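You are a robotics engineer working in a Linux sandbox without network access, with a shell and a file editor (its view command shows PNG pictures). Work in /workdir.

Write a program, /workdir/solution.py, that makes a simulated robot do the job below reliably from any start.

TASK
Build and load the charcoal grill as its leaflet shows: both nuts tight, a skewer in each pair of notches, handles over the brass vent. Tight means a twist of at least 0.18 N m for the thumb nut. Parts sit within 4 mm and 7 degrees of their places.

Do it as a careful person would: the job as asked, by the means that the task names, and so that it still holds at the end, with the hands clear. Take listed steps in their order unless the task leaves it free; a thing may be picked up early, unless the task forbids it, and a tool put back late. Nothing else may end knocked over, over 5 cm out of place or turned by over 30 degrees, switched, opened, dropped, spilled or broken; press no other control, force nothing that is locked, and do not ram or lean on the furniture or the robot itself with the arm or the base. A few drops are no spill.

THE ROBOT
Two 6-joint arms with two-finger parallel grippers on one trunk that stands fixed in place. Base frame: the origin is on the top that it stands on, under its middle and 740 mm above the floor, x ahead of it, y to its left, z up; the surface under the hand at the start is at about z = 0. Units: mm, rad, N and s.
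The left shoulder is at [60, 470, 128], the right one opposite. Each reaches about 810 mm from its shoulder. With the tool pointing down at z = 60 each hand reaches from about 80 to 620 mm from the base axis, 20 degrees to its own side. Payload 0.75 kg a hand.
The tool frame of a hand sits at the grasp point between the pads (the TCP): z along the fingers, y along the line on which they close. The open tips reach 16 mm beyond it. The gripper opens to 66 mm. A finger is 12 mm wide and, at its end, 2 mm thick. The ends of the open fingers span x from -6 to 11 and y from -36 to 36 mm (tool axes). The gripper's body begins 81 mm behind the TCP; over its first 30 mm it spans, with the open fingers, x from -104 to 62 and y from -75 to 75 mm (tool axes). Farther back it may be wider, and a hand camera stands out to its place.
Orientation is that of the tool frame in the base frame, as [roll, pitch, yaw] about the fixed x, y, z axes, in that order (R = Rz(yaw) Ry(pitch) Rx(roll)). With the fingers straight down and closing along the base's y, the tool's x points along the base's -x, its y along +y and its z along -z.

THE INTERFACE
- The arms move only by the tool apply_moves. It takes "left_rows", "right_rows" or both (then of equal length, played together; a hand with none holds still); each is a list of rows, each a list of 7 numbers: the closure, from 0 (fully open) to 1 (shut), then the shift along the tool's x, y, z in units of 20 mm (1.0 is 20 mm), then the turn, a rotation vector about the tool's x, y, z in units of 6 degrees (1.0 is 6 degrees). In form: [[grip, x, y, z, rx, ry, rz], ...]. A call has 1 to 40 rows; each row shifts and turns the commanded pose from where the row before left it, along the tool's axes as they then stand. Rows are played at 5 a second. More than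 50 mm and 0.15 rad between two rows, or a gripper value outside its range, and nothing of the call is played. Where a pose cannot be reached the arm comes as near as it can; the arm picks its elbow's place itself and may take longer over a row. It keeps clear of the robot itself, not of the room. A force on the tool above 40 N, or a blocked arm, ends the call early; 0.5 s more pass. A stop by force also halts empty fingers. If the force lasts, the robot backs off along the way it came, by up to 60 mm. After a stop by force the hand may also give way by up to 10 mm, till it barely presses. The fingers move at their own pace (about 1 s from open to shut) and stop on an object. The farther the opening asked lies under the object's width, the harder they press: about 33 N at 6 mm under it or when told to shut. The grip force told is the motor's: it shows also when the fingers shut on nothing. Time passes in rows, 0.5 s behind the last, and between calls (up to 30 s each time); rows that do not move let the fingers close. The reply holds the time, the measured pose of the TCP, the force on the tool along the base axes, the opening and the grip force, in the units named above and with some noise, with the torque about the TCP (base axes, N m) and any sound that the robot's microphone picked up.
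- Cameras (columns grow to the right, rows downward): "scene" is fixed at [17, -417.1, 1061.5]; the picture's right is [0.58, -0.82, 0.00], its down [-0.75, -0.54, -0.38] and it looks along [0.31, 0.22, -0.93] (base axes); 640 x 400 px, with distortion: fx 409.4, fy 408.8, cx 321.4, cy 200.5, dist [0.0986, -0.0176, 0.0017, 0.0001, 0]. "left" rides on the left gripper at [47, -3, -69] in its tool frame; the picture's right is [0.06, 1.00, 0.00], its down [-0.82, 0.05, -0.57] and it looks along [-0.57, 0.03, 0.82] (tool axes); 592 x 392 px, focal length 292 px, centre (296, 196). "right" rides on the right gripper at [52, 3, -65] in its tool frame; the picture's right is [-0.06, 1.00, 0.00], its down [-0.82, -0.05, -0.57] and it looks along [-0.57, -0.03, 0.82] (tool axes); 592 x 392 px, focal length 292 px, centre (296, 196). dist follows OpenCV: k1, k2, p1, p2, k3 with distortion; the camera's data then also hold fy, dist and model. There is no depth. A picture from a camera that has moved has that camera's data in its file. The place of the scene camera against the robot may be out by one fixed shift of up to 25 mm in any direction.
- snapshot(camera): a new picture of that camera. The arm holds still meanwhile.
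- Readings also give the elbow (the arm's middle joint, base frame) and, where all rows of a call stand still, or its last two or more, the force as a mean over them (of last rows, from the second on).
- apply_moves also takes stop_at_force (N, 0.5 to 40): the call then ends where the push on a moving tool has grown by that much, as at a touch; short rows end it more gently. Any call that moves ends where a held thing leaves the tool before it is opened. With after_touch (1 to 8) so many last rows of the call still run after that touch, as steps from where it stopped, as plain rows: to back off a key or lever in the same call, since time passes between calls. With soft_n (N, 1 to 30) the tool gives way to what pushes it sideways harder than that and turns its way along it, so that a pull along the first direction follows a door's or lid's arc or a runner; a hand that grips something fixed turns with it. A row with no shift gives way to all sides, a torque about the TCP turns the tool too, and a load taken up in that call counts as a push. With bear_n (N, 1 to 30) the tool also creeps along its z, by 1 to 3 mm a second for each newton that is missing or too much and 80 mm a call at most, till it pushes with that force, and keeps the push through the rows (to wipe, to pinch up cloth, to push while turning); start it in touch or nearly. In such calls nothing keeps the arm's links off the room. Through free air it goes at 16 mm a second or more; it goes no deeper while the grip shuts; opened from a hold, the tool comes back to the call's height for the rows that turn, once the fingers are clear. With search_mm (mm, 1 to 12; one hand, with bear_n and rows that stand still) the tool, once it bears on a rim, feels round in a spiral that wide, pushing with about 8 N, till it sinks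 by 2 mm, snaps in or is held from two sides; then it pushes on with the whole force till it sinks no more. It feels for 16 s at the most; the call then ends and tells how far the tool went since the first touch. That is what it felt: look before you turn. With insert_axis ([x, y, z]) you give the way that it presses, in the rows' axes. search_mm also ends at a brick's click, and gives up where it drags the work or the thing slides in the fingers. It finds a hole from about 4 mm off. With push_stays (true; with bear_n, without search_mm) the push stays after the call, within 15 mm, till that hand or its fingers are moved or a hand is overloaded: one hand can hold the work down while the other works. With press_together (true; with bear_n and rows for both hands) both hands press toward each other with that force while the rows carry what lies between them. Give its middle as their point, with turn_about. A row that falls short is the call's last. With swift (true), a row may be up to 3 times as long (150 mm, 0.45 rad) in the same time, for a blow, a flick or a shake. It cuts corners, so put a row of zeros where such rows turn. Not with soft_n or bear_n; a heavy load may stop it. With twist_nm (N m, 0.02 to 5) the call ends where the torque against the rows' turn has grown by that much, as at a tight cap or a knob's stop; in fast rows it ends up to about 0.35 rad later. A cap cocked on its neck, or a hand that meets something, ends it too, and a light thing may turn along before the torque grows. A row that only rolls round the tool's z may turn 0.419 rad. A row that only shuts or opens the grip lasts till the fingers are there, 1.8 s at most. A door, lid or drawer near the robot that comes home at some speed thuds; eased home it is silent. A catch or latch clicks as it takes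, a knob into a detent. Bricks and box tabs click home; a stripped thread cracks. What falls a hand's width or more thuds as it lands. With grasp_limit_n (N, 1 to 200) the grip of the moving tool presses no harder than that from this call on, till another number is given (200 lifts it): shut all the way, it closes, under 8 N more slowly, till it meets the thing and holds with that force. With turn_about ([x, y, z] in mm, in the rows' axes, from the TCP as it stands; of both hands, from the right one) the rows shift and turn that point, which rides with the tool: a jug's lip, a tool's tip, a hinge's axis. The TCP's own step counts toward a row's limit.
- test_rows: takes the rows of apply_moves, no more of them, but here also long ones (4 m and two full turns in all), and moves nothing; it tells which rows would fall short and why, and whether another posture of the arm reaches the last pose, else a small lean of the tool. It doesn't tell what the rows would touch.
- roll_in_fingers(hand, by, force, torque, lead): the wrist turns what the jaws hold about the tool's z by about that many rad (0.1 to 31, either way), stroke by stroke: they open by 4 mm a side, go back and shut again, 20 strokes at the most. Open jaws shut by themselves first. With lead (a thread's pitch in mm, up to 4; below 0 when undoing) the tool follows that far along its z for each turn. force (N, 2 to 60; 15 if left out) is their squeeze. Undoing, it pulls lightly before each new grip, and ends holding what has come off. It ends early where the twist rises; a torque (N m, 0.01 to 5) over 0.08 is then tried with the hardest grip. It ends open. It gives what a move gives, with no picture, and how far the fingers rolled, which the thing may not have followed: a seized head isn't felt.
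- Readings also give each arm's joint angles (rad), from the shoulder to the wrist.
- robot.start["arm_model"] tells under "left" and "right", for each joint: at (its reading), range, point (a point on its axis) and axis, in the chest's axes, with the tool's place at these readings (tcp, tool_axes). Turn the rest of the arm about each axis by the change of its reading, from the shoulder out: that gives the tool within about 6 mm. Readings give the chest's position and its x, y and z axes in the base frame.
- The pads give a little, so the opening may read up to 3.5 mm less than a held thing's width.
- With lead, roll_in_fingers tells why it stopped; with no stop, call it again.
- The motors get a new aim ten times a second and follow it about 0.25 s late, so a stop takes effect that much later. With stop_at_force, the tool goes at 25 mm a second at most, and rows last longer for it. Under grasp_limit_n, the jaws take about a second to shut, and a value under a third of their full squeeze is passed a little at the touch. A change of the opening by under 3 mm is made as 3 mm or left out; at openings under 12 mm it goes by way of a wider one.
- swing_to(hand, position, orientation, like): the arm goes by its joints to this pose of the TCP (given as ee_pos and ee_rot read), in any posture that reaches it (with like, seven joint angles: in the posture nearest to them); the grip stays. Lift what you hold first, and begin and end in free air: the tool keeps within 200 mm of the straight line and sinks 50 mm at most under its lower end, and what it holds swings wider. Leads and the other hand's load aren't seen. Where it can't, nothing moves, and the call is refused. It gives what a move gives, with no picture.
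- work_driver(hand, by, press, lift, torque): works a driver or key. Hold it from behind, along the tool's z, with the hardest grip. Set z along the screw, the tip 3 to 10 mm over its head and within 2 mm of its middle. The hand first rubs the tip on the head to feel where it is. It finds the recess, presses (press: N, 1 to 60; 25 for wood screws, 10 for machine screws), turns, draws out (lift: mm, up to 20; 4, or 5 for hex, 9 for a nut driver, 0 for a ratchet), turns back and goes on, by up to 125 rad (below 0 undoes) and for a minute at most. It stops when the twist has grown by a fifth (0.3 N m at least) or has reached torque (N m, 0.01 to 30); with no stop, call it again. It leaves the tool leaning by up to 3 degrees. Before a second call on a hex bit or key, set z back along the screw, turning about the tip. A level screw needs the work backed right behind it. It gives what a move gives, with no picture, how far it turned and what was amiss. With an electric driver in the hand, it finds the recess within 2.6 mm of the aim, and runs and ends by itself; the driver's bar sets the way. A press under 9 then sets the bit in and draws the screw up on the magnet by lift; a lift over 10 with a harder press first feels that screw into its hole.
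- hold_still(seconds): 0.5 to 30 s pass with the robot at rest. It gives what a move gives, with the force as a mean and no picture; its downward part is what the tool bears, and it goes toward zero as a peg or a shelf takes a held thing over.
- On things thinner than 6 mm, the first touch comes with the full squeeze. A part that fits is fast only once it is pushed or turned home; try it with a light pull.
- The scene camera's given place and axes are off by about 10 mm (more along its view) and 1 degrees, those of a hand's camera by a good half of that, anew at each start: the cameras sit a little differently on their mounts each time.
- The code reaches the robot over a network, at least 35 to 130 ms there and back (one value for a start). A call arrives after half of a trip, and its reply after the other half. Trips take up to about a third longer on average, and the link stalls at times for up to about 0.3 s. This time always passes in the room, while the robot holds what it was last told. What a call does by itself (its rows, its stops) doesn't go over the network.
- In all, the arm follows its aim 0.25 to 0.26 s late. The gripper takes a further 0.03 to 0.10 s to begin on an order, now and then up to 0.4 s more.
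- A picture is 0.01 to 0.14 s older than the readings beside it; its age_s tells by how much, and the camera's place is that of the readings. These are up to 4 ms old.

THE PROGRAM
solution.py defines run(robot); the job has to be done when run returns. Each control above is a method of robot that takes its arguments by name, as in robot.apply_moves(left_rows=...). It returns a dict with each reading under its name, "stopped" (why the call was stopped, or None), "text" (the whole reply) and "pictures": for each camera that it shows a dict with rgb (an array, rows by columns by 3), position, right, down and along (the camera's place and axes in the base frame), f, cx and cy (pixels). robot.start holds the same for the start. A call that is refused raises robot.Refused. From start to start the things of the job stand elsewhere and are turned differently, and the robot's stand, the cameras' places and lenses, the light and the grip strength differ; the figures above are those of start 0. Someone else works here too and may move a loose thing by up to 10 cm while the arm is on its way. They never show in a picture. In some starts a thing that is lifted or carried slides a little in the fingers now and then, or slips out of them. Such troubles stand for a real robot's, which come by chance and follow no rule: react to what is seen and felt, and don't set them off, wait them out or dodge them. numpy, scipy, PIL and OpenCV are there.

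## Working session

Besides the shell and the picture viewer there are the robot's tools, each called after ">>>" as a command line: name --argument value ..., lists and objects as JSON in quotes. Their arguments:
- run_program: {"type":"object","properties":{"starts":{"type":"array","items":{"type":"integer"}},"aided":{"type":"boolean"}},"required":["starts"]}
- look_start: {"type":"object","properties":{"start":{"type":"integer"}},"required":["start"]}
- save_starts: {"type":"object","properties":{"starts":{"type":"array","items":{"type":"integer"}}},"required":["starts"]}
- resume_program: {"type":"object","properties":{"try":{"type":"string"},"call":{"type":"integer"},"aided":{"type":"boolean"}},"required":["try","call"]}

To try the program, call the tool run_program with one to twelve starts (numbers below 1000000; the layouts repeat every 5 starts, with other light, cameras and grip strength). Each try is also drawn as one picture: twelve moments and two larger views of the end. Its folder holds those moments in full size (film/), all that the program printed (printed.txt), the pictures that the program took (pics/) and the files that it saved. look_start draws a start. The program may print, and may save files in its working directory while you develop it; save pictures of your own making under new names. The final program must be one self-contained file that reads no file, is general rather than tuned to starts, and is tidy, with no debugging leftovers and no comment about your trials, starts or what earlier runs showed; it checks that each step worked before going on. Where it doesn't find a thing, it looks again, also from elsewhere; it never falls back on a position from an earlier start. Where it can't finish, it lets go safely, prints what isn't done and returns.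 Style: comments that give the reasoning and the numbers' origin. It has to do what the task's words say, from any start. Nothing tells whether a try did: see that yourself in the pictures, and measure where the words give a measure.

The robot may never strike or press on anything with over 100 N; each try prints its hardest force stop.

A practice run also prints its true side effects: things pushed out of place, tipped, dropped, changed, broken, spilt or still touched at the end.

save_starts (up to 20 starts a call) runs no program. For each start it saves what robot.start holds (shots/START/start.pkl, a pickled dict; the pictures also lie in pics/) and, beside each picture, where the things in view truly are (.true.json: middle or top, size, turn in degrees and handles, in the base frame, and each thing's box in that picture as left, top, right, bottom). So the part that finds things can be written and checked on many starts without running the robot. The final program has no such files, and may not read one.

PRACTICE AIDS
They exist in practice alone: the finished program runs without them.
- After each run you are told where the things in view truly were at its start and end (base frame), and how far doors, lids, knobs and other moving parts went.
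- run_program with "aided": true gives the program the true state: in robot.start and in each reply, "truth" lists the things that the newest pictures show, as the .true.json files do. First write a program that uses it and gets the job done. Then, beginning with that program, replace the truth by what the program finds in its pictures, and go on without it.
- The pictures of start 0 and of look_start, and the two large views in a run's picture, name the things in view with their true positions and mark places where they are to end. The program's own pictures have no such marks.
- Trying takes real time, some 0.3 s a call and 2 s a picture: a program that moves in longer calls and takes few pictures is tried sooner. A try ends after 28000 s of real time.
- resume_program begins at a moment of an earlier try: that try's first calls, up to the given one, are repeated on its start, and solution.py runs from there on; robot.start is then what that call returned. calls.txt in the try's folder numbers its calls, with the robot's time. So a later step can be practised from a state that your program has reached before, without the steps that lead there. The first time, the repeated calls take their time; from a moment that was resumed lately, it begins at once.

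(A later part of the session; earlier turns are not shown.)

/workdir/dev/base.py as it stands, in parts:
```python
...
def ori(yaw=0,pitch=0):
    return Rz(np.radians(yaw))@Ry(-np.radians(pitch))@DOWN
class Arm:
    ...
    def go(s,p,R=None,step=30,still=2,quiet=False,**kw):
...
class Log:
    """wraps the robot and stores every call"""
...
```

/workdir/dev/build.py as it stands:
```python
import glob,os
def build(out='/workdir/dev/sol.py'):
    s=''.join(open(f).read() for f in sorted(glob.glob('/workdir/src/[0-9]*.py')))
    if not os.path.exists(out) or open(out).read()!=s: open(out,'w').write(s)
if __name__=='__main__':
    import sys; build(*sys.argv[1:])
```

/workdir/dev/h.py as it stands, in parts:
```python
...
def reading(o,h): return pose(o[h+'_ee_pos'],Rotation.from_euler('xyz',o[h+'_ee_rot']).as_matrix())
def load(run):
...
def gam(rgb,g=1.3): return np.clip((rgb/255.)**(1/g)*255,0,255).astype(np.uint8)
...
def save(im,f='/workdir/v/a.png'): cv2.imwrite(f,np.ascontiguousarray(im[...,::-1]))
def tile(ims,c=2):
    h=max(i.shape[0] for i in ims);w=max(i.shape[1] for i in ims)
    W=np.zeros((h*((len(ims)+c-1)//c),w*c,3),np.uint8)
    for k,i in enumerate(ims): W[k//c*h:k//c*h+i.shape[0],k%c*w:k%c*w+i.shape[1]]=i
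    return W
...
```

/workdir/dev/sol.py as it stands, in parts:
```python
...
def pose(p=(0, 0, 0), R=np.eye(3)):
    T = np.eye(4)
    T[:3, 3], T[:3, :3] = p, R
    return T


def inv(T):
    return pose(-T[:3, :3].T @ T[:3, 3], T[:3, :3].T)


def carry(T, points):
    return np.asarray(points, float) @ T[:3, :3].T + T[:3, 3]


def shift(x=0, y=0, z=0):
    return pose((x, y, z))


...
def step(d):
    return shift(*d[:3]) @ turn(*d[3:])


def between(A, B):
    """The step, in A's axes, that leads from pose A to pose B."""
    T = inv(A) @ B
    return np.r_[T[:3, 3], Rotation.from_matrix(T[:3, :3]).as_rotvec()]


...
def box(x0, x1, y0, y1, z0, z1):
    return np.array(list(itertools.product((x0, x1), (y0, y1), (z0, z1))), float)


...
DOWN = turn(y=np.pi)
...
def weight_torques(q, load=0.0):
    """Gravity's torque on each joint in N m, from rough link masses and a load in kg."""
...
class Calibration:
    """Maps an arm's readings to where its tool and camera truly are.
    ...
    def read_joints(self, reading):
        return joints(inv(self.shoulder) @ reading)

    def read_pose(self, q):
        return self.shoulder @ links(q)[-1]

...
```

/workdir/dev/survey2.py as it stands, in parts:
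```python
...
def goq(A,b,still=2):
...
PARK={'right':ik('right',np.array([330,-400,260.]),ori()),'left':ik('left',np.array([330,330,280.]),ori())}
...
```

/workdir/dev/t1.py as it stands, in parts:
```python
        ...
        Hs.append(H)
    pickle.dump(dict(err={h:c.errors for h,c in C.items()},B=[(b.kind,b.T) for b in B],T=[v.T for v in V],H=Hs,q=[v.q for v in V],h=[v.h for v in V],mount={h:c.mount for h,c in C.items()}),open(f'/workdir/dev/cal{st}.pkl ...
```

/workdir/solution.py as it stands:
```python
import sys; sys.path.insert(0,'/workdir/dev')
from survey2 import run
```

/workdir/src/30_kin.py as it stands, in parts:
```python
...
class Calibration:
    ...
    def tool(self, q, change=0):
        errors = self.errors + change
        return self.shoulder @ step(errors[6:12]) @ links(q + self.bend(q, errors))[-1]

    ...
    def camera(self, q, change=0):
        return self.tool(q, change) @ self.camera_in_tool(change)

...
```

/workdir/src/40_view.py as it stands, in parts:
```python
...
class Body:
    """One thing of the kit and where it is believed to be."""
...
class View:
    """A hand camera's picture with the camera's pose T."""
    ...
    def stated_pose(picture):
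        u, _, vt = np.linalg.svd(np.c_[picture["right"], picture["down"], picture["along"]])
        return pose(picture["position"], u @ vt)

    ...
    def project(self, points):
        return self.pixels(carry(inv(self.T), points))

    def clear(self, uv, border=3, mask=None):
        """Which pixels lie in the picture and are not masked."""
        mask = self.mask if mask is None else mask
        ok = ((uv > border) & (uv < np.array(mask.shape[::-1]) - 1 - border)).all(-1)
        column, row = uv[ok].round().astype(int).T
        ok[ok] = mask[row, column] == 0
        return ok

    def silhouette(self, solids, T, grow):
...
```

View /workdir/v/a.png

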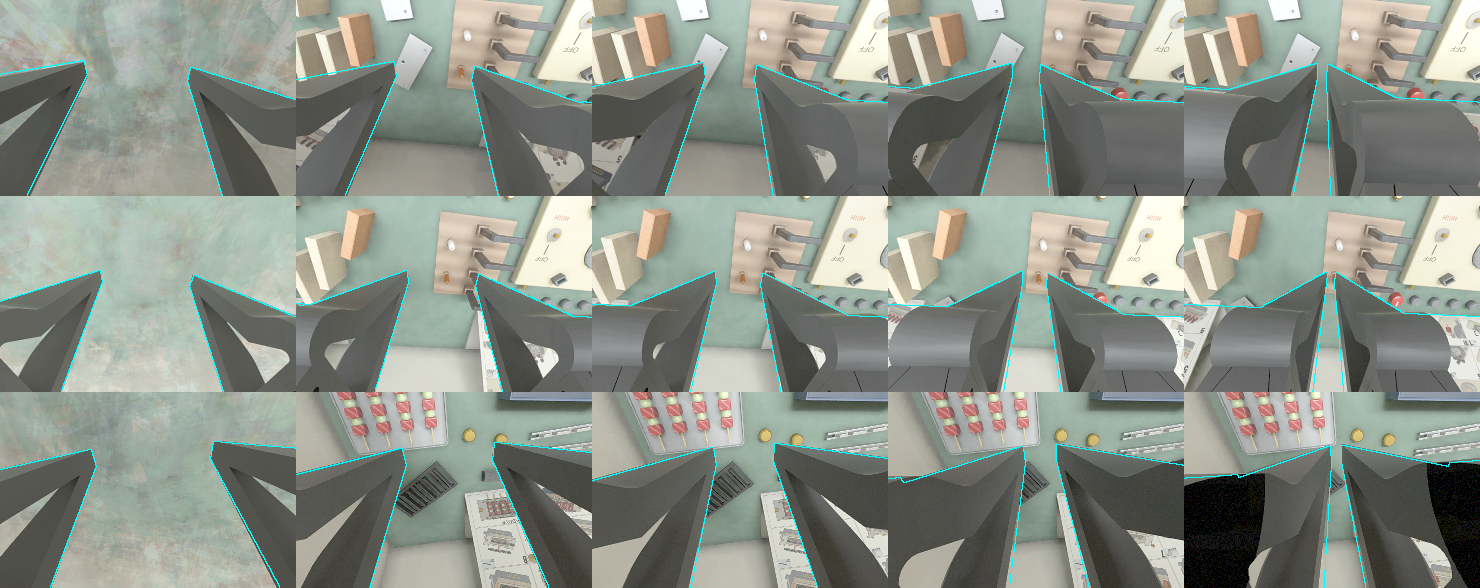

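```bash
cat > /workdir/dev/t6.py <<'E'
from h import *
from scipy.optimize import least_squares
for st in range(20,25):
  log=pickle.load(open(f'/workdir/runs/009_start{st}/log.pkl','rb'))
  for h in('right','left'):
    c=Calibration(shift(60,470 if h=='left' else -470,128),np.eye(4));S=reading(log[0][2],h)
    L=[o for n,kw,o in log if 'cmd' in o and o['cmd'][0]==h]
    Q=np.array([c.read_joints(reading(o,h)) for o in L]);G=np.array([weight_torques(q) for q in Q])[1:];d=np.diff(Q,axis=0)
    def res(x,show=False):
      X=S@step(x*[1,1,1,.01,.01,.01])@inv(S);Cm=np.array([c.read_joints(X@pose(*o['cmd'][1:])) for o in L]);E=(Cm-Q)[1:]*1e3;s=f'{st}{h[0]} ';R=[]
      for j in range(6):
        k=np.abs(d[:,j])>.004;sg=np.sign(d[k,j]);A=np.c_[sg,G[k,j],sg*np.abs(G[k,j])*(j==1),np.ones(k.sum())*(j in(1,2))];p=np.linalg.solve(A.T@A+np.diag([0,.001,.1,.3]),A.T@E[k,j]);r=E[k,j]-A@p;R+=list(r);s+=f'|{p[0]:4.1f} {p[1]:5.1f} '+(f'{p[2]:4.1f} {p[3]:4.1f}' if j in(1,2) else '')+f' ±{np.std(r):.1f}'
      if show: print(s,x,np.degrees(Rotation.from_matrix((X@S)[:3,:3]).as_euler('xyz')))
      return np.r_[R,x*.1]
    res(least_squares(res,np.zeros(6)).x,True)
print(G.min(0),G.max(0))
E
cd /workdir/dev; python t6.py
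```

```text
20r | 2.2   0.0  ±2.4| 4.8  -2.8  1.0  3.8 ±5.6| 6.9  -3.6  0.0  3.9 ±5.4| 3.0   0.9  ±2.5| 4.0  -2.3  ±4.4| 3.0 -22.9  ±3.9 [ 0.59  0.39 -5.18 -0.22 -1.37  0.09] [-179.75    0.1  -179.96]
20l | 1.6   0.0  ±2.2| 4.0  -2.6  1.3  3.5 ±3.1| 7.5  -3.1  0.0 -0.1 ±4.9| 3.4 -10.2  ±2.3| 3.6  -3.6  ±3.5| 2.5 -17.8  ±2.9 [ 0.77  0.46 -7.15  1.78 -0.87  0.13] [-179.87    0.09  179.71]
21r | 2.8   0.0  ±2.5| 4.7  -2.3  1.4 -2.3 ±3.1| 7.3  -4.1  0.0  9.3 ±5.2| 2.5  -5.5  ±2.2| 2.8   5.3  ±3.2| 2.7 -35.5  ±3.5 [ 1.32 -0.59 -5.92 -1.17 -0.96  0.28] [ 179.94    0.04 -179.95]
21l | 2.5   0.0  ±2.2| 5.9  -2.8  1.1 -1.0 ±4.2| 6.5   3.0  0.0 -16.8 ±6.6| 2.3 -15.3  ±2.7| 2.5 -10.9  ±4.5| 2.7 -88.0  ±3.2 [ 0.93  0.57 -9.57  1.91 -1.21 -0.1 ] [-179.8     0.    179.73]
22r | 1.6   0.0  ±2.1| 3.6  -2.9  1.4  2.5 ±2.9| 7.0  -2.0  0.0 -0.8 ±4.6| 3.0  -4.2  ±2.2| 3.2  -6.2  ±3.9| 3.0 -17.4  ±2.7 [ 1.17 -0.07 -4.38 -0.65 -1.09  0.  ] [-179.65   -0.29  179.8 ]
22l | 1.4   0.0  ±2.1| 5.1  -2.8  1.2  1.8 ±2.8| 4.3  -1.6  0.0 -2.9 ±5.1| 2.9 -13.3  ±2.2| 3.8  -0.9  ±4.3| 2.9 -68.1  ±2.8 [ 0.93  0.84 -9.04  1.94 -0.95  0.09] [-179.72    0.14  179.63]
23r | 1.5   0.0  ±1.9| 2.5  -2.8  1.6  4.1 ±2.1| 7.5  -1.2  0.0 -3.7 ±3.2| 2.1  -2.7  ±2.3| 3.1  -1.5  ±3.7| 3.6 -11.2  ±2.9 [ 0.39  0.36 -5.32 -0.58 -1.34 -0.03] [-179.96   -0.15 -179.72]
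23l | 2.0   0.0  ±2.2| 3.8  -2.5  1.3 -1.2 ±2.8| 7.0  -1.3  0.0 -3.3 ±4.8| 3.1  -9.7  ±2.1| 3.4  -5.6  ±4.0| 2.7 -50.6  ±2.5 [ 1.59  0.78 -8.5   1.82 -1.28 -0.  ] [-179.85    0.16  179.68]
24r | 3.0   0.0  ±2.3| 8.6  -2.5  0.5  1.4 ±4.7| 7.8  -1.7  0.0 -1.1 ±4.3| 2.5  -2.8  ±2.2| 4.1   0.4  ±4.1| 2.9 -34.3  ±3.4 [ 0.78  0.32 -5.34 -0.58 -1.42  0.03] [-179.84    0.12 -179.81]
24l | 2.1   0.0  ±2.5| 3.9  -2.7  1.6 -3.1 ±3.1| 7.0  -2.7  0.0  4.9 ±6.4| 2.3 -11.5  ±2.5| 4.2  -1.8  ±4.5| 3.5 -36.7  ±3.6 [ 2.08  1.29 -9.9   2.16 -0.97  0.  ] [-179.77    0.04  179.67]
[ 0.    1.66  3.21 -0.31 -0.24 -0.02] [0.   8.38 3.87 0.34 0.34 0.03]
```

```bash
cat > /workdir/dev/t7.py <<'E'
from h import *
np.set_printoptions(precision=0,formatter={'float':lambda x:f'{x:5.0f}'})
st=20;h='right'
log=pickle.load(open(f'/workdir/runs/009_start{st}/log.pkl','rb'))
c=Calibration(shift(60,470 if h=='left' else -470,128),np.eye(4));S=reading(log[0][2],h)
X=pose(carry(S,[.6,.4,-5.2]),DOWN[:3,:3])@inv(S);qp=cp=0
for n,kw,o in log[:75]:
    if 'cmd' in o and o['cmd'][0]==h:
        q=c.read_joints(reading(o,h));cm=c.read_joints(X@pose(*o['cmd'][1:]));print(f"{len(kw[h+'_rows']):2d}",(cm-cp)*1e3,(cm-q)*1e3,round(weight_torques(q)[1],1),o['time_s']);qp=q;cp=cm
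print(o['text'])
E
cd /workdir/dev; python t7.py
```

```text
 5 [  254  -271  1738     3  1661   256] [   -1   -22     5     5    -6     4] 3.3 4.5
13 [  520   381  -303   249   -60  1866] [    4    -0   -21    12     0    10] 5.3 7.7
 1 [   15   -35   -30   -15    20   -15] [    4   -19   -30     2    14     7] 5.2 8.6
 3 [    0     0     0     0     0     0] [    5   -18   -30     2    14     7] 5.2 9.8
 2 [  -31    69    60    31   -40    30] [   -4    -2    -8    11     4     5] 5.5 10.8
 1 [   -2     3     3     2    -2     1] [   -3    -1    -5    10     2     4] 5.5 11.6
 5 [  256   -65   111  -269  -134   195] [    2   -24    -6    -0    -1     2] 5.2 13.2
25 [   67   381  -627  -129   579 -2868] [    1    -3   -21     4     8    -8] 7.2 18.9
14 [  192  -429   471   -51  -310  1586] [    3   -25     1     3    -4     4] 5.1 22.3
 1 [  -15   -35    30    15    20   -15] [   -6   -21    -5     7     8    -2] 4.9 23.2
 3 [    0     0     0     0     0     0] [   -5   -20    -8     6     8    -1] 4.9 24.4
 1 [   29    70   -61   -30   -39    29] [    2    -1   -17     2    -5     3] 5.2 25.1
 1 [    1     4    -3    -2    -2     1] [    2    -0   -19     1    -3     2] 5.2 26.0
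 8 [  -74   127    30    13   -65   614] [   -0    -6     3     5    -9    10] 5.8 28.2
24 [ -441  -151    28   306    12 -3200] [   -1   -24    -4     6     4     2] 5.2 33.6
33 [  373   307  -185  -281    72  4261] [    3    -4   -16    -0     4     7] 6.5 40.9
 1 [   16   -35   -30   -15    20   -15] [    3   -30   -16    -1     8     2] 6.5 41.8
 3 [    0     0     0     0     0     0] [    3   -30   -16    -1     8     2] 6.5 42.9
 2 [  -31    69    60    31   -40    30] [   -3    -2    -1     8    -3     1] 6.6 43.9
 1 [   -2     3     3     2    -2     2] [   -4    -8    -4    10     0     1] 6.7 44.7
12 [  160  -186   167  -127   -85 -1050] [   -2   -25    -8     2     2    -2] 5.9 47.7
22 [ -304   145  -430   382   -42 -2726] [   -2     2   -27    11     4    -1] 6.8 52.8
11 [   58   147  -144  -227   -19  1130] [    2     1   -26     1     2     3] 7.6 55.6
 1 [   15   -35    31   -15    19    15] [    2   -27   -15     0    11     6] 7.6 56.5
 3 [    0     0     0     0     0     0] [    1   -30   -10     5    -1     5] 7.6 57.6
 1 [  -30    71   -62    30   -39   -30] [   -2    -1   -22     8    -3    -1] 7.8 58.4
 1 [   -2     4    -3     2    -2    -2] [   -2    -3   -21     7    -1     1] 7.8 59.2
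 6 [ -114  -521   799   -35  -500   131] [   -1   -16    -8     3   -11     2] 5.3 61.0
 8 [  -12   437  -595    38   392   579] [   -2     0   -28     6    11     5] 7.4 63.2
24 [   25   -22  -195  -194   303 -2734] [    1   -26   -16    -2     4    -3] 7.2 68.7
 1 [   15   -35    31    15    19    15] [   -4   -27   -10    11     7    -3] 7.0 69.5
 3 [    0     0     0     0     0     0] [   -4   -26   -11    10     6    -5] 7.0 70.7
 1 [  -30    71   -62   -30   -39   -31] [   -3     6   -34    -2     1   -10] 7.2 71.5
 1 [   -2     4    -3    -1    -2    -2] [   -5     3   -31    -0     7    -7] 7.2 72.3
35 [  -26   -22    54    89    74  4277] [   -8   -26    -2     5    -2    -0] 7.2 79.9
14 [   45  -413   643   -40  -371 -1323] [   -3   -21    -2     1    -8    -8] 5.2 83.4
13 [ -947  -174   475   838  -212 -2110] [   -3    -8    -7     9    -0     1] 3.9 86.6
 1 [   15   -35   -30   -15   -20   -15] [    4   -13   -21     0    -4     0] 3.8 87.5
 3 [    0     0     0     0     0     0] [    4   -13   -21     0    -4     0] 3.8 88.7
 2 [  -29    70    60    31    40    30] [   -5     2    -3     8    13     1] 4.0 89.6
 1 [   -1     3     3     2     2     1] [   -5     2    -4     9     9    -1] 4.0 90.4
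10 [  247   177  -561  -374   326  -447] [   -2     0   -13     3     3   -10] 5.2 93.0
 7 [   -5    93  -159  -372    90   447] [   -5    -2   -13     0     3     2] 5.8 95.0
10 [  -36   215  -241    45   110 -1065] [   -5    -5    -6     4    -4    -7] 6.8 97.7
 1 [   15    35    30    15    20    15] [   -1     2    -7     6     7    -3] 6.9 98.7
 3 [    0     0     0     0     0     0] [   -1    -2    -6     2     5    -3] 6.9 99.9
 2 [  -31   -70   -60   -30   -40   -30] [   -6   -33    -3    -1   -12    -4] 6.8 100.8
 1 [   -2    -3    -3    -1    -2    -2] [   -7   -32    -5    -1   -10    -4] 6.7 101.6
11 [  130    99  -133  -121   218  1138] [    1    -4   -12    -0     2     5] 7.1 104.5
 6 [  195  -240   512  -205  -355   -35] [    1   -21    -6    -5    -1    -0] 6.0 106.3
10 [ -466  -707   581   448   -19  -526] [  -10   -11     4     4    -8    -7] 1.8 109.0
taken
```

```bash
cat > /workdir/dev/t7.py <<'E'
from h import *
vs,C,log=load('009_start20');h='right';c=C[h]
E=[between(c.read_pose(v.q),reading(log[v.i-1][2],h))*[1,1,1,1e3,1e3,1e3] for v in vs if v.h==h];print(np.std(E,0))
S=reading(log[0][2],h);X=pose(carry(S,[.6,.4,-5.2]),DOWN[:3,:3])@inv(S)
L=[(kw,o) for n,kw,o in log if 'cmd' in o and o['cmd'][0]==h]
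print(np.std([c.read_joints(reading(o,h))-np.array(o[h+'_joint angles'])[[0,1,3,4,5,6]] for kw,o in L],0)*1e3)
for (k0,a),(k1,b) in zip(L,L[1:]):
    if np.abs(np.array(k1[h+'_rows'])[:,1:]).max()<1e-3: print(np.array(b[h+'_ee_pos'])-a[h+'_ee_pos'],(c.read_joints(reading(b,h))-c.read_joints(reading(a,h)))*1e3,(np.array(b[h+'_joint angles'])-a[h+'_joint angles'])*1e3)
print('idle arm',np.std([o['left_ee_pos'] for kw,o in L[2:60]],0),L[5][1]['left_ee_pos'],L[5][1]['left_ee_rot'],L[5][1]['left_joint angles'])
print(L[3][1]['text'])
E
cd /workdir/dev; python t7.py
```

```text
[0.15 0.2  0.16 0.98 0.86 0.6 ]
[0.62 0.97 1.4  1.1  1.55 0.91]
[ 0.  -0.1  0. ] [-0.18 -0.24  0.32  0.   -0.03 -0.19] [0. 0. 0. 0. 0. 0. 0.]
[-0.1 -0.4 -0.4] [-1.01 -0.85  2.22  1.7  -0.52 -0.78] [0. 0. 0. 2. 2. 0. 0.]
[ 0.  -0.1  0.1] [-0.09 -0.36  0.21 -0.02  0.13 -0.11] [0. 0. 0. 0. 0. 0. 0.]
[-0.1 -1.2 -0.1] [ 0.71  3.2  -5.51 -4.4  11.15  1.51] [ 0.  0.  0.  0. -3.  5.  0.]
[-0.3 -0.2  0. ] [-0.06 -0.78  1.07  0.8   0.58  2.05] [0. 0. 0. 0. 0. 2. 1.]
[0.1 0.  0.1] [ 0.    0.24 -0.59 -0.08  0.3   0.21] [ 0.  0.  0. -1. -2.  0.  0.]
[-0.1  0.8 -1.5] [ 0.01  3.92 -1.03  4.06  1.96 -0.02] [0. 4. 0. 0. 5. 0. 0.]
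[ 0.1 -0.1  0. ] [-0.46  0.33 -0.24  0.02 -0.09 -0.46] [-2.  1.  0.  0.  0.  0.  0.]
[0.1 0.4 0.3] [ 1.03  0.45 -1.57  0.38  1.1   1.11] [ 0.  0.  0. -1.  0. -2.  0.]
[-0.1  0.   0. ] [-0.53  0.61 -0.75  1.59  1.2  -0.37] [0. 1. 0. 0. 2. 0. 2.]
[0. 0. 0.] [0. 0. 0. 0. 0. 0.] [0. 0. 0. 2. 0. 0. 0.]
[ 0.1 -0.4  0. ] [-1.46 -0.03  0.03 -0.02 -0.02 -3.46] [-2.  0.  0.  0.  0.  0. -3.]
[0. 0. 0.] [-0.02  0.02 -0.02  0.03  0.03  5.16] [0. 0. 0. 0. 0. 0. 5.]
[0. 0. 0.] [0. 0. 0. 0. 0. 0.] [0. 0. 0. 0. 0. 0. 0.]
[0. 0. 0.] [0. 0. 0. 0. 0. 0.] [0. 0. 0. 0. 0. 0. 0.]
[0. 0. 0.] [0. 0. 0. 0. 0. 0.] [0. 0. 0. 0. 0. 0. 0.]
idle arm [0.05 0.05 0.03] [331.2, 329.1, 277.2] [-3.138, -0.007, 3.136] [0.475, -0.164, 0.0, 1.59, 0.007, 1.721, 0.469]
time_s: 9.8
left_ee_pos: [331.2, 329.1, 277.2]
left_ee_rot: [-3.138, -0.007, 3.136]
left_ft_force: [5.0, -2.7, 3.6]
left_mean force: [5.35, -3.01, 3.6]
left_wrist_torque: [0.11, 0.14, 0.0]
left_opening: 65.9
left_finger_force: 0.0
left_joint angles: [0.475, -0.164, 0.0, 1.59, 0.007, 1.721, 0.469]
left_elbow: [69.0, 466.2, 434.1]
right_ee_pos: [302.1, -162.4, 239.3]
right_ee_rot: [-3.028, -0.206, 1.824]
right_ft_force: [1.1, 0.6, -3.1]
right_mean force: [0.62, 0.54, -3.29]
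right_wrist_torque: [0.18, -0.09, 0.0]
right_opening: 65.9
right_finger_force: 0.0
right_joint angles: [0.785, 0.096, 0.0, 1.433, 0.236, 1.606, 2.1]
right_elbow: [122.0, -408.2, 421.0]
right joints allow a turn about the tool's z of: [0.873, -5.061]
chest position: [0.1, -0.1, 127.9]
chest axes: [[1.0, 0.0, 0.0], [0.0, 1.0, 0.0], [0.0, 0.0, 1.0]]
```

```bash
cat > /workdir/dev/t7.py <<'E'
from h import *
vs,C,log=load('009_start20');h='right';c=C[h]
jq=lambda o:np.array(o[h+'_joint angles'])[[0,1,3,4,5,6]]
L=[o for n,kw,o in log if 'cmd' in o and o['cmd'][0]==h]
k=[1,1,1,1e3,1e3,1e3]
E=np.array([between(c.read_pose(jq(o)),reading(o,h))*k for o in L]);print('joints->ee',E.mean(0),E.std(0),np.abs(E).max(0))
st=2*np.pi/4096
E=np.array([between(c.read_pose(np.round(jq(o)/st)*st),reading(o,h))*k for o in L]);print('snapped->ee',E.mean(0),E.std(0),np.abs(E).max(0))
print(np.abs(np.array([jq(o)/st-np.round(jq(o)/st) for o in L])).max(0))
for o,e in zip(L,E):
    if np.abs(e[3:]).max()>2: print(e,o[h+'_ee_rot'])
E=np.array([between(c.read_pose(jq(log[v.i-1][2])),c.read_pose(v.q))*k for v in vs if v.h==h]);print('joints->cam',E.mean(0),E.std(0));print(E[:12])
print(np.array([v.q/st-np.round(v.q/st) for v in vs if v.h==h])[:6])
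E
cd /workdir/dev; python t7.py
```

```text
joints->ee [ 0.04  0.03 -0.36  0.02 -1.02  0.71] [0.35 0.41 0.28 1.07 1.01 1.  ] [0.85 0.82 1.01 2.53 3.57 2.97]
snapped->ee [ 0.06  0.03 -0.34  0.09 -0.89  0.58] [0.42 0.46 0.36 1.22 1.14 1.27] [0.88 1.11 1.43 3.58 3.72 2.91]
[0.49 0.5  0.46 0.49 0.49 0.5 ]
[-0.64 -0.07  0.08  1.8  -2.33  1.72] [3.14, -0.003, 1.822]
[ 0.36 -0.49 -0.18  2.16 -0.31  0.19] [-3.0, 0.115, -2.929]
[ 0.25 -0.36 -0.67 -0.63 -2.99 -0.25] [-3.014, 0.154, -2.931]
[-0.78  0.07 -0.89 -2.4   0.43  0.04] [3.075, 0.251, 1.536]
[ 0.14 -0.18 -1.19 -0.15 -3.52  0.57] [-3.047, 0.196, -2.209]
[-0.12 -0.89 -0.62 -0.71 -3.72  1.59] [-3.032, 0.175, -2.206]
[ 0.07 -0.8  -0.62  1.01  0.27  2.7 ] [-3.027, 0.167, -2.208]
[ 0.06 -0.19 -0.66  2.35 -2.03  0.57] [-3.054, 0.206, -2.208]
[ 0.7  -0.26 -0.47  1.23  0.51  2.91] [-3.096, 0.427, -2.4]
[-0.28  0.47 -0.94  0.15 -2.82 -0.2 ] [-3.131, -0.317, -0.354]
[ 0.2   1.   -0.19 -2.06 -0.98  1.17] [2.957, 0.522, -2.274]
[ 0.    1.11  0.37 -2.44 -0.19  1.54] [2.824, 0.455, -2.376]
[ 0.34  0.52 -0.04 -0.68  0.23  2.36] [-3.058, -0.122, -1.857]
[-0.58  0.31 -0.25 -2.29 -1.33  0.82] [3.026, -0.051, -0.834]
[-0.15  0.97 -0.43 -1.05 -2.15  1.74] [3.063, -0.085, -0.833]
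[-0.04  0.37 -1.26  2.33  1.52 -0.67] [3.07, -0.091, -0.832]
[-0.61  0.46 -0.1  -0.35 -2.6  -2.25] [3.131, -0.279, -1.89]
[-0.04  0.71  0.39 -3.58 -1.26  1.51] [-3.002, -0.427, -1.613]
[ 0.14  0.74 -0.39 -0.9  -0.69  2.04] [-3.075, 0.0, -1.536]
[-0.19  0.51 -0.53 -0.4  -2.32  0.44] [-3.096, -0.007, -1.567]
[-0.44  0.41 -0.53 -0.39 -2.39 -1.09] [-3.096, -0.007, -1.567]
[ 0.46 -0.65 -0.27  0.38 -0.78  2.82] [-2.995, -0.105, 2.738]
[ 0.27 -0.48 -0.07  0.15 -1.77  2.64] [-2.958, -0.249, 3.07]
[ 0.37  0.39 -0.47  1.46 -2.98 -0.47] [2.906, -0.415, -2.531]
[ 0.08 -0.86 -0.79 -0.62 -2.01  2.63] [-2.875, -0.11, -3.084]
[-0.24 -0.67 -0.14  2.22 -0.77  0.39] [-2.881, -0.124, -3.082]
[ 0.44  0.14 -0.11  0.22 -1.26 -2.48] [-3.135, -0.005, -3.138]
joints->cam [ 0.03  0.   -0.42 -0.8  -0.82  0.04] [0.36 0.39 0.27 1.11 0.86 0.86]
[[-0.17 -0.32 -0.83 -3.64  0.4  -0.72]
 [-0.73 -0.14 -0.23 -1.61 -1.55  0.38]
 [ 0.24  0.08 -0.03 -2.02 -0.01 -0.3 ]
 [ 0.18 -0.41 -0.38  0.2   0.22  0.49]
 [-0.41 -0.33 -0.21  0.48 -1.18  1.26]
 [-0.03  0.36 -0.38 -0.14  0.23 -0.68]
 [-0.92 -0.14 -0.71 -2.02 -1.39  0.32]
 [-0.15 -0.05 -0.75 -2.06 -0.43  1.12]
 [ 0.4   0.09 -0.57  0.38 -0.21  1.67]
 [ 0.28 -0.93 -0.97  0.72 -1.64  1.2 ]
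 [ 0.33 -0.55 -0.55  1.05 -0.41  0.85]
 [-0.14 -0.3  -0.63  0.7  -1.62 -0.24]]
[[ 0.14 -0.23  0.12  0.12  0.43 -0.2 ]
 [-0.26 -0.01 -0.39 -0.16 -0.31  0.38]
 [-0.47 -0.05  0.28  0.37 -0.03  0.21]
 [ 0.27  0.33  0.4   0.4   0.17  0.45]
 [-0.1  -0.29 -0.38 -0.32 -0.14  0.22]
 [ 0.3  -0.49 -0.37 -0.17 -0.4  -0.19]]
```

```bash
cd /workdir; cut -c1-110 runs/003_start0/printed.txt | tail -32
```

```text
left_mean force: [4.35, -3.82, 2.46]
left_wrist_torque: [-0.09, -0.16, 0.02]
left_opening: 66.1
left_finger_force: 0.1
left_joint angles: [0.74, -0.099, 0.0, 1.515, 0.002, 1.721, 0.74]
left_elbow: [81.8, 450.0, 432.0]
right_ee_pos: [347.1, -230.1, 229.6]
right_ee_rot: [-3.133, -0.012, -3.136]
right_ft_force: [-0.6, -1.2, -0.6]
right_mean force: [-0.93, -0.72, -0.16]
right_wrist_torque: [0.09, 0.03, -0.02]
right_opening: 66.1
right_finger_force: 0.0
right_joint angles: [0.695, 0.059, 0.0, 1.494, 0.002, 1.604, 0.689]
right_elbow: [119.0, -420.1, 424.1]
left joints allow a turn about the tool's z of: [3.665, -2.269]
chest position: [-0.0, 0.0, 128.0]
chest axes: [[1.0, 0.0, 0.0], [0.0, 1.0, 0.0], [0.0, 0.0, 1.0]]
{'stopped': None, 'time_s': 2.7, 'left_ee_pos': [301.1, 249.2, 279.2], 'left_ee_rot': [-3.136, 0.002, -3.141],
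right cmd [603.   55.  206.7] got [474.0, -89.5, 219.1] [ 0.35 13.08  0.05] [-3.4, -2.9, -1.3] None 4.7 []
right cmd [599.5 -50.  206.7] got [471.1, -194.3, 210.8] [ 1.09 14.   -0.22] [8.7, 5.7, 3.4] None 6.7 []
right cmd [ 596.2 -150.   206.7] got [468.3, -293.8, 213.9] [ 0.61 14.   -0.05] [6.3, 3.1, 1.8] None 8.5 []
right cmd [ 592.7 -255.   206.7] got [464.6, -398.1, 216.6] [2.2e-01 1.4e+01 1.0e-02] [6.4, 1.0, 2.1] None 10.
right cmd [ 550.2 -255.   133.1] got [406.1, -398.8, 157.2] [-0.08 13.77  0.04] [5.3, 1.2, 0.9] None 12.0 []
right cmd [ 553.7 -150.   133.1] got [406.3, -295.4, 159.1] [-1.000e-02  1.308e+01 -9.000e-02] [-4.5, -3.0, -2
right cmd [557.  -50.  133.1] got [409.9, -196.1, 158.6] [ 0.14 13.08 -0.22] [-4.7, -4.0, -2.1] None 15.7 []
right cmd [560.5  55.  133.1] got [414.6, -90.2, 156.7] [ 0.22 12.97 -0.34] [-5.2, -6.6, -3.6] None 17.5 []
right cmd [518.   55.   59.5] got [357.9, -91.0, 85.6] [ 1.27 13.59 -0.58] [5.3, 7.2, -0.6] None 19.2 []
right cmd [514.5 -50.   59.5] got [354.0, -194.2, 90.0] [ 0.96 13.42 -0.43] [4.8, 5.0, -1.4] None 21.0 []
right cmd [ 511.2 -150.    59.5] got [351.7, -294.3, 95.0] [ 0.43 13.31 -0.25] [5.0, 3.4, 0.3] None 22.8 []
right cmd [ 507.7 -255.    59.5] got [348.3, -398.5, 96.8] [ 0.03 13.43 -0.21] [4.8, 2.0, 0.2] None 24.7 []
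taken
```

```bash
cd /workdir && cat > dev/exp1.py <<'E'
from survey2 import *
def run(robot):
    robot=Log(robot);A=Arm(robot,'right');A.R=ori();A.p=A.p+[0,0,5.5]
    L=Arm(robot,'left');goq(L,PARK['left'])
    q=ik('right',np.array([270,-150,170.]),ori(90));goq(A,q)
    for d in ([.001,0,0,0,0,0,.001],[0,.003,0,0,.001,0,0],[0,0,0,.002,0,0,0],[0,0,0,0,0,.0015,0]):
        for s in [1]*16+[-1]*16:
            q=q+s*np.array(d);goq(A,q,0)
    for k in range(8): goq(A,q,0)
    for k in range(16): A.go(A.p+[0,0,3],still=0,quiet=True)
    for k in range(16): A.go(A.p-[0,0,3],still=0,quiet=True)
    for k in range(4): A.go(A.p+[0,0,9],still=0,quiet=True,stop_at_force=20)
    for k in range(12): A.go(A.p-[0,0,3],still=0,quiet=True,stop_at_force=20)
    robot.save()
E
sed -i 's/survey2/exp1/' solution.py
```

```text
(no output)
```

>>> run_program --starts '[20]'

```text
start 20: the program ran to its end; ended at 150 s after 186 calls; force stops 0; side effects: none; picture: runs/010_start20/film.png
truly, at the start (base frame, mm): grill case middle [248.0, -140.0, 53.0], turned -90.0 degrees; long firebrick middle [273.0, 31.0, 39.0], turned 4.0 degrees; long firebrick middle [275.0, 89.0, 39.0], turned -18.0 degrees; long firebrick middle [412.0, 37.0, 39.0], turned -14.0 degrees; long firebrick middle [407.0, 101.0, 39.0], turned -6.0 degrees; short firebrick middle [211.0, 144.0, 39.0], turned 6.0 degrees; short firebrick middle [367.0, 154.0, 39.0], turned -2.0 degrees; fire grate middle [491.0, -469.0, 9.0], turned -76.0 degrees; charcoal log middle [483.0, -41.0, 13.0], turned 0.0 degrees; charcoal log middle [383.0, -89.0, 13.0], turned -1.0 degrees; charcoal log middle [482.0, -241.0, 13.0], turned 0.0 degrees; brick clamp middle [262.0, 220.0, 14.0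], turned -80.0 degrees; brick clamp middle [425.0, 244.0, 14.0], turned -118.0 degrees; skewer rest middle [339.0, -194.0, 10.0], turned -91.0 degrees; skewer rest middle [437.0, -115.0, 10.0], turned -94.0 degrees; tuna skewer middle [254.0, -392.0, 15.0], turned -65.0 degrees
truly, at the end (base frame, mm): grill case middle [248.0, -140.0, 53.0], turned -90.0 degrees; long firebrick middle [273.0, 31.0, 39.0], turned 4.0 degrees; long firebrick middle [275.0, 89.0, 39.0], turned -18.0 degrees; long firebrick middle [412.0, 37.0, 39.0], turned -14.0 degrees; long firebrick middle [407.0, 101.0, 39.0], turned -6.0 degrees; short firebrick middle [211.0, 144.0, 39.0], turned 6.0 degrees; short firebrick middle [367.0, 154.0, 39.0], turned -2.0 degrees; fire grate middle [491.0, -469.0, 9.0], turned -76.0 degrees; charcoal log middle [483.0, -41.0, 13.0], turned 0.0 degrees; charcoal log middle [383.0, -89.0, 13.0], turned -1.0 degrees; charcoal log middle [482.0, -241.0, 13.0], turned 0.0 degrees; brick clamp middle [262.0, 220.0, 14.0], turned -80.0 degrees; brick clamp middle [425.0, 244.0, 14.0], turned -118.0 degrees; skewer rest middle [339.0, -194.0, 10.0], turned -91.0 degrees; skewer rest middle [437.0, -115.0, 10.0], turned -94.0 degrees; tuna skewer middle [254.0, -392.0, 15.0], turned -65.0 degrees
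```

```bash
cat > /workdir/dev/t7.py <<'E'
from h import *
log=pickle.load(open(f'/workdir/runs/010_start20/log.pkl','rb'));h='right'
c=Calibration(shift(60,-470,128),np.eye(4))
L=[o for n,kw,o in log if 'cmd' in o and o['cmd'][0]==h]
Q=np.array([c.read_joints(reading(o,h)) for o in L])*1e3;Cm=np.array([c.read_joints(pose(*o['cmd'][1:])) for o in L])*1e3
Jq=np.array([np.array(o[h+'_joint angles'])[[0,1,3,4,5,6]] for o in L])*1e3
im=np.full((900,1500,3),255,np.uint8)
ref=np.where(np.arange(len(L))[:,None]>136,Cm,Cm[0])
for j in range(6):
    for Y,col in((Cm,(0,0,0)),(Q,(255,0,0)),(Jq,(0,140,255))):
        y=(Y-ref)[:,j]*[5,2,2.5,5,4,5][j];cv2.polylines(im,[np.c_[np.arange(len(y))*8,j*150+120-y].astype(np.int32)],False,col,1,cv2.LINE_AA)
save(im)
print(np.array([np.array(o[h+'_ee_pos'])-o['cmd'][1] for o in L[129:]]).T.round(1))
E
cd /workdir/dev; python t7.py
```

```text
[[ -1.2  -1.2  -1.2  -1.2  -1.2  -1.2  -1.2  -1.2  -1.   -1.2  -0.6  -0.9  -0.8  -0.7  -1.   -0.3  -0.5  -0.5   0.   -0.1  -0.1   0.   -0.3  -0.6  -0.5   0.3   0.5   0.4   0.4   0.5   0.1   0.1
    0.2   0.1  -0.3  -0.1   0.   -0.3  -0.3  -0.4  -1.6  -1.5  -1.3  -1.1  -1.   -0.4   0.4   0.2   0.4   0.1   0.3  -0.2   0.1  -0.2  -0.2  -0.6]
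 [ -2.5  -2.5  -2.5  -2.5  -2.5  -2.5  -2.5  -2.5  -2.3  -2.4  -1.6  -2.   -2.   -1.6  -1.9  -1.4  -1.5  -1.2  -0.9  -0.8  -0.7  -0.8  -1.   -1.2  -1.1  -0.    0.3   0.4  -0.1  -0.1  -0.3  -0.
   -0.   -0.3  -0.9  -0.8  -0.6  -1.1  -1.3  -1.3  -3.1  -2.6  -2.4  -2.4  -2.4  -0.9  -0.3  -0.5  -0.2  -0.5  -0.3  -1.   -0.6  -0.8  -1.1  -1.5]
 [-11.  -11.  -11.  -11.  -11.  -11.  -11.  -11.  -12.7 -14.1 -13.2 -15.  -15.2 -15.4 -15.3 -14.4 -15.5 -14.9 -14.7 -15.  -15.4 -15.7 -15.9 -16.  -12.6 -10.7  -9.7  -9.8  -9.6  -8.7  -9.1  -8.
   -7.4  -7.1  -7.5  -6.8  -5.7  -5.7  -4.7  -4.1 -11.9 -13.3 -14.4 -15.5 -12.4  -9.4  -7.6  -7.8  -7.   -7.   -5.9  -5.7  -5.4  -5.3  -4.5  -4.1]]
```

View /workdir/v/a.png

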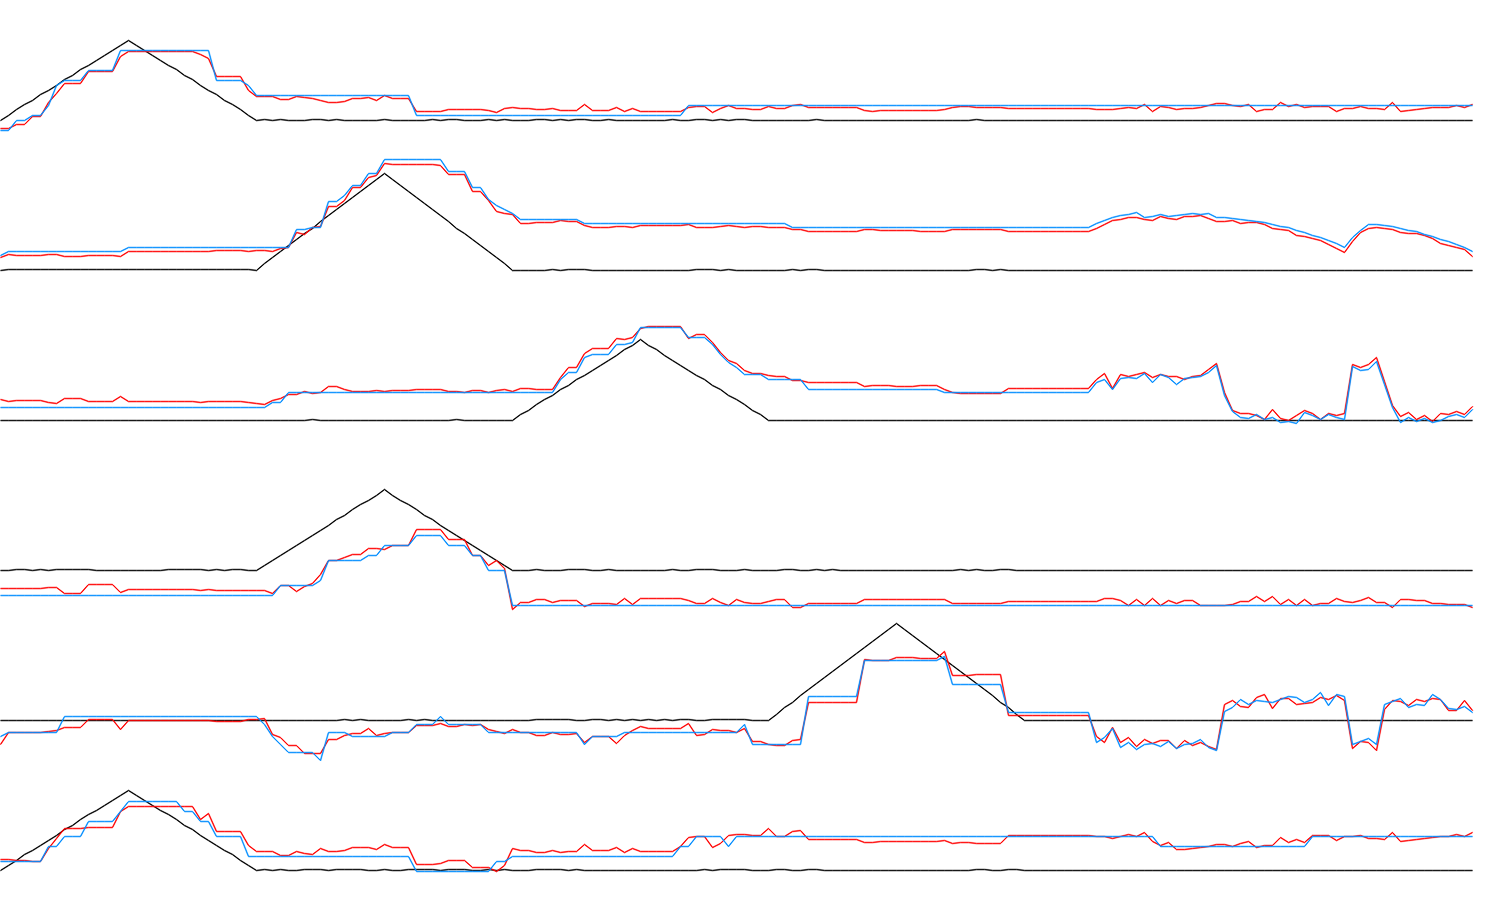

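```bash
cd /workdir && cat >> src/30_kin.py <<'E'


def finger_solids(opening):
    """Both fingers in the tool frame: a tapering blade on a round root."""
    blade = np.vstack([box(-1.5, 8.5, 0, 1.5, 16, 16)[::2],
                       [[-23, 4.5, -60], [29, 4.5, -60], [24.5, 33.5, -60], [-23, 33.5, -60]]])
    root = box(0, 26, 11, 45, -75, -44)
    return [(solid + (0, opening / 2, 0)) * (1, s, 1) for solid in (blade, root) for s in (-1, 1)]
E
cat >> dev/h.py <<'E'
def survey(st):
    vs,C,log=load(f'009_start{st}');V=[];D=pickle.load(open(f'/workdir/dev/cal{st}.pkl','rb'))
    for h,n in(('right',28),('left',26)):
        C[h].errors=D['err'][h];V+=[v for v in vs if v.h==h][:n]
    for v in V: v.T=v.calibration.camera(v.q);v.mask=v.silhouette(finger_solids(66),v.calibration.tool(v.q),4)
    return V,C,[Body(*b) for b in D['B']]
def ortho(V,P):
    A=[]
    for v in V:
        uv=v.project(P).astype(np.float32);im=cv2.remap(v.rgb,uv,None,cv2.INTER_LINEAR).astype(np.float16);im[~v.clear(uv)]=np.nan;A.append(im)
    return A
def ticks(im,a0,b1,s,t=50):
    im=np.ascontiguousarray(im)
    for x in np.arange(np.ceil(a0/t)*t,a0+im.shape[1]/s,t):
        cv2.putText(im,str(int(x)),(int((x-a0)*s)-8,12),0,.35,(255,255,0))
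        for y in np.arange(np.floor(b1/t)*t,b1-im.shape[0]/s,-t): cv2.circle(im,(int((x-a0)*s),int((b1-y)*s)),1,(255,0,255),-1);cv2.putText(im,str(int(y)),(0,int((b1-y)*s)+4),0,.35,(255,255,0))
    return im
E
cat > dev/t8.py <<'E'
from h import *
import warnings;warnings.simplefilter('ignore')
ims=[]
for st in (20,22,24):
    V,C,B=survey(st);X,Y=np.meshgrid(np.arange(0,780,1.5),np.arange(560,-660,-1.5))
    A=ortho([v for v in V],np.dstack([X,Y,X*0]))
    ims.append(ticks(gam(np.nan_to_num(np.nanmedian(A,0)).astype(float)),0,560,1/1.5))
save(tile(ims,3))
E
cd dev; python t8.py
```

```text
(no output)
```

View /workdir/v/a.png

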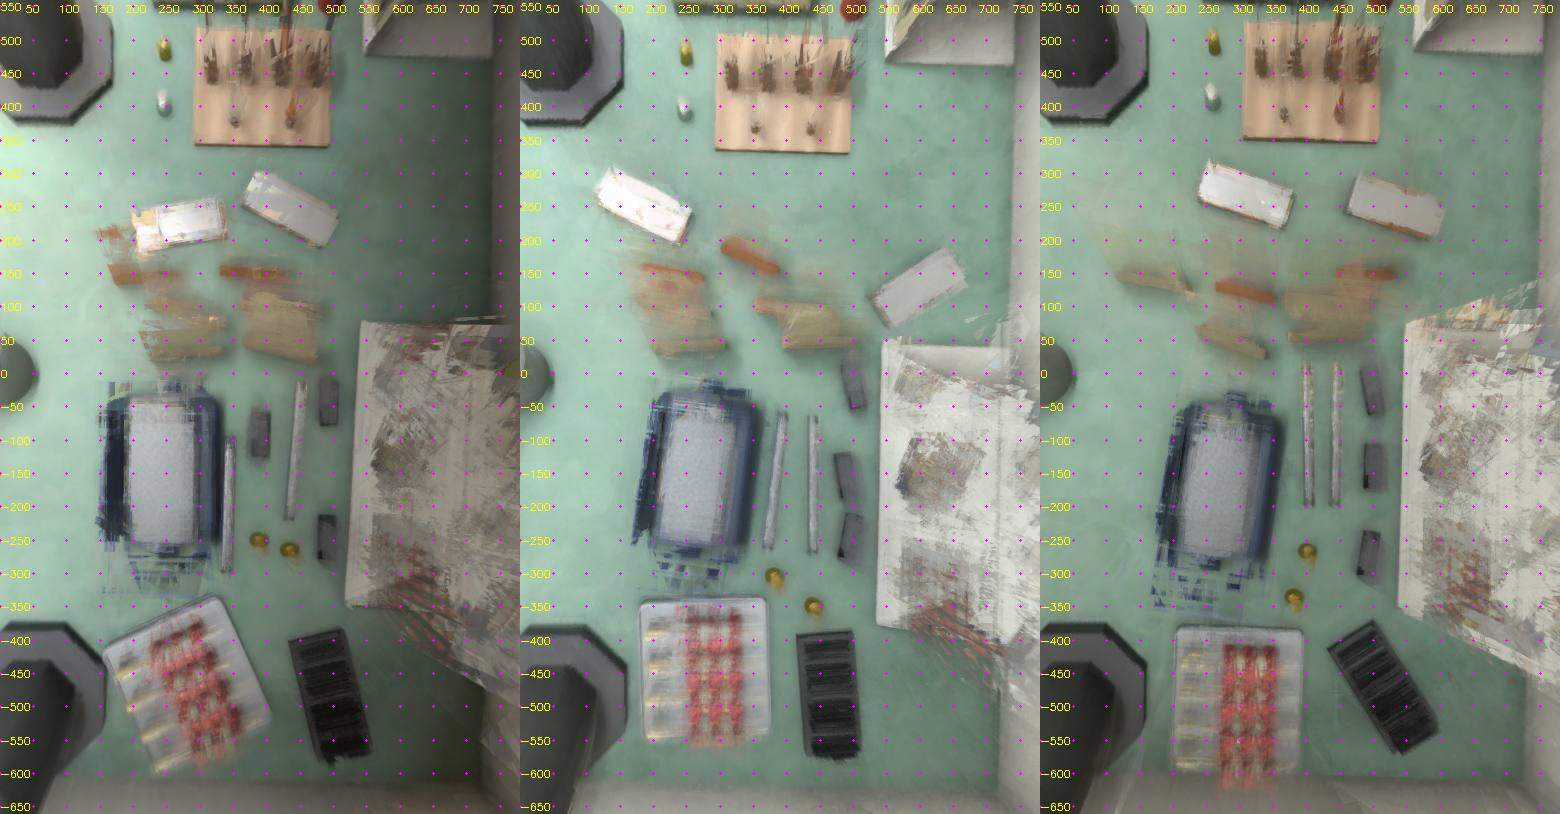

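```bash
cd /workdir && cat > dev/t8.py <<'E'
from h import *
ims=[]
def cam(s):
    j=json.load(open(f'/workdir/shots/{s}/pics/000_scene.json'));T=View.stated_pose(j);K=np.array([[j['f'],0,j['cx']],[0,j.get('fy',j['f']),j['cy']],[0,0,1]])
    return (lambda P:cv2.projectPoints(carry(inv(T),P),np.zeros(3),np.zeros(3),K,np.array(j.get('dist',[0]*5),float))[0][:,0]),cv2.imread(f'/workdir/shots/{s}/pics/000_scene.png')[...,::-1].copy()
def wire(im,pr,C,col):
    for a,b in itertools.combinations(C,2):
        if (np.abs(a-b)>0).sum()==1: cv2.polylines(im,[pr(np.linspace(a,b,8)).round().astype(np.int32)],False,col,1)
a=list(map(float,sys.argv[1:]))
for s in (0,5,16,7,14,8):
    pr,im=cam(s);wire(im,pr,box(-60,730,-612,1100,0,0),(255,0,0));wire(im,pr,box(-100,a[3],-612,a[0],a[1],a[2]),(0,0,255));wire(im,pr,box(290,495,345,515,a[4],a[4]),(255,255,0));ims.append(im)
save(tile(ims,3))
E
cd dev; python t8.py -570 290 330 520 100
```

```text
(no output)
```

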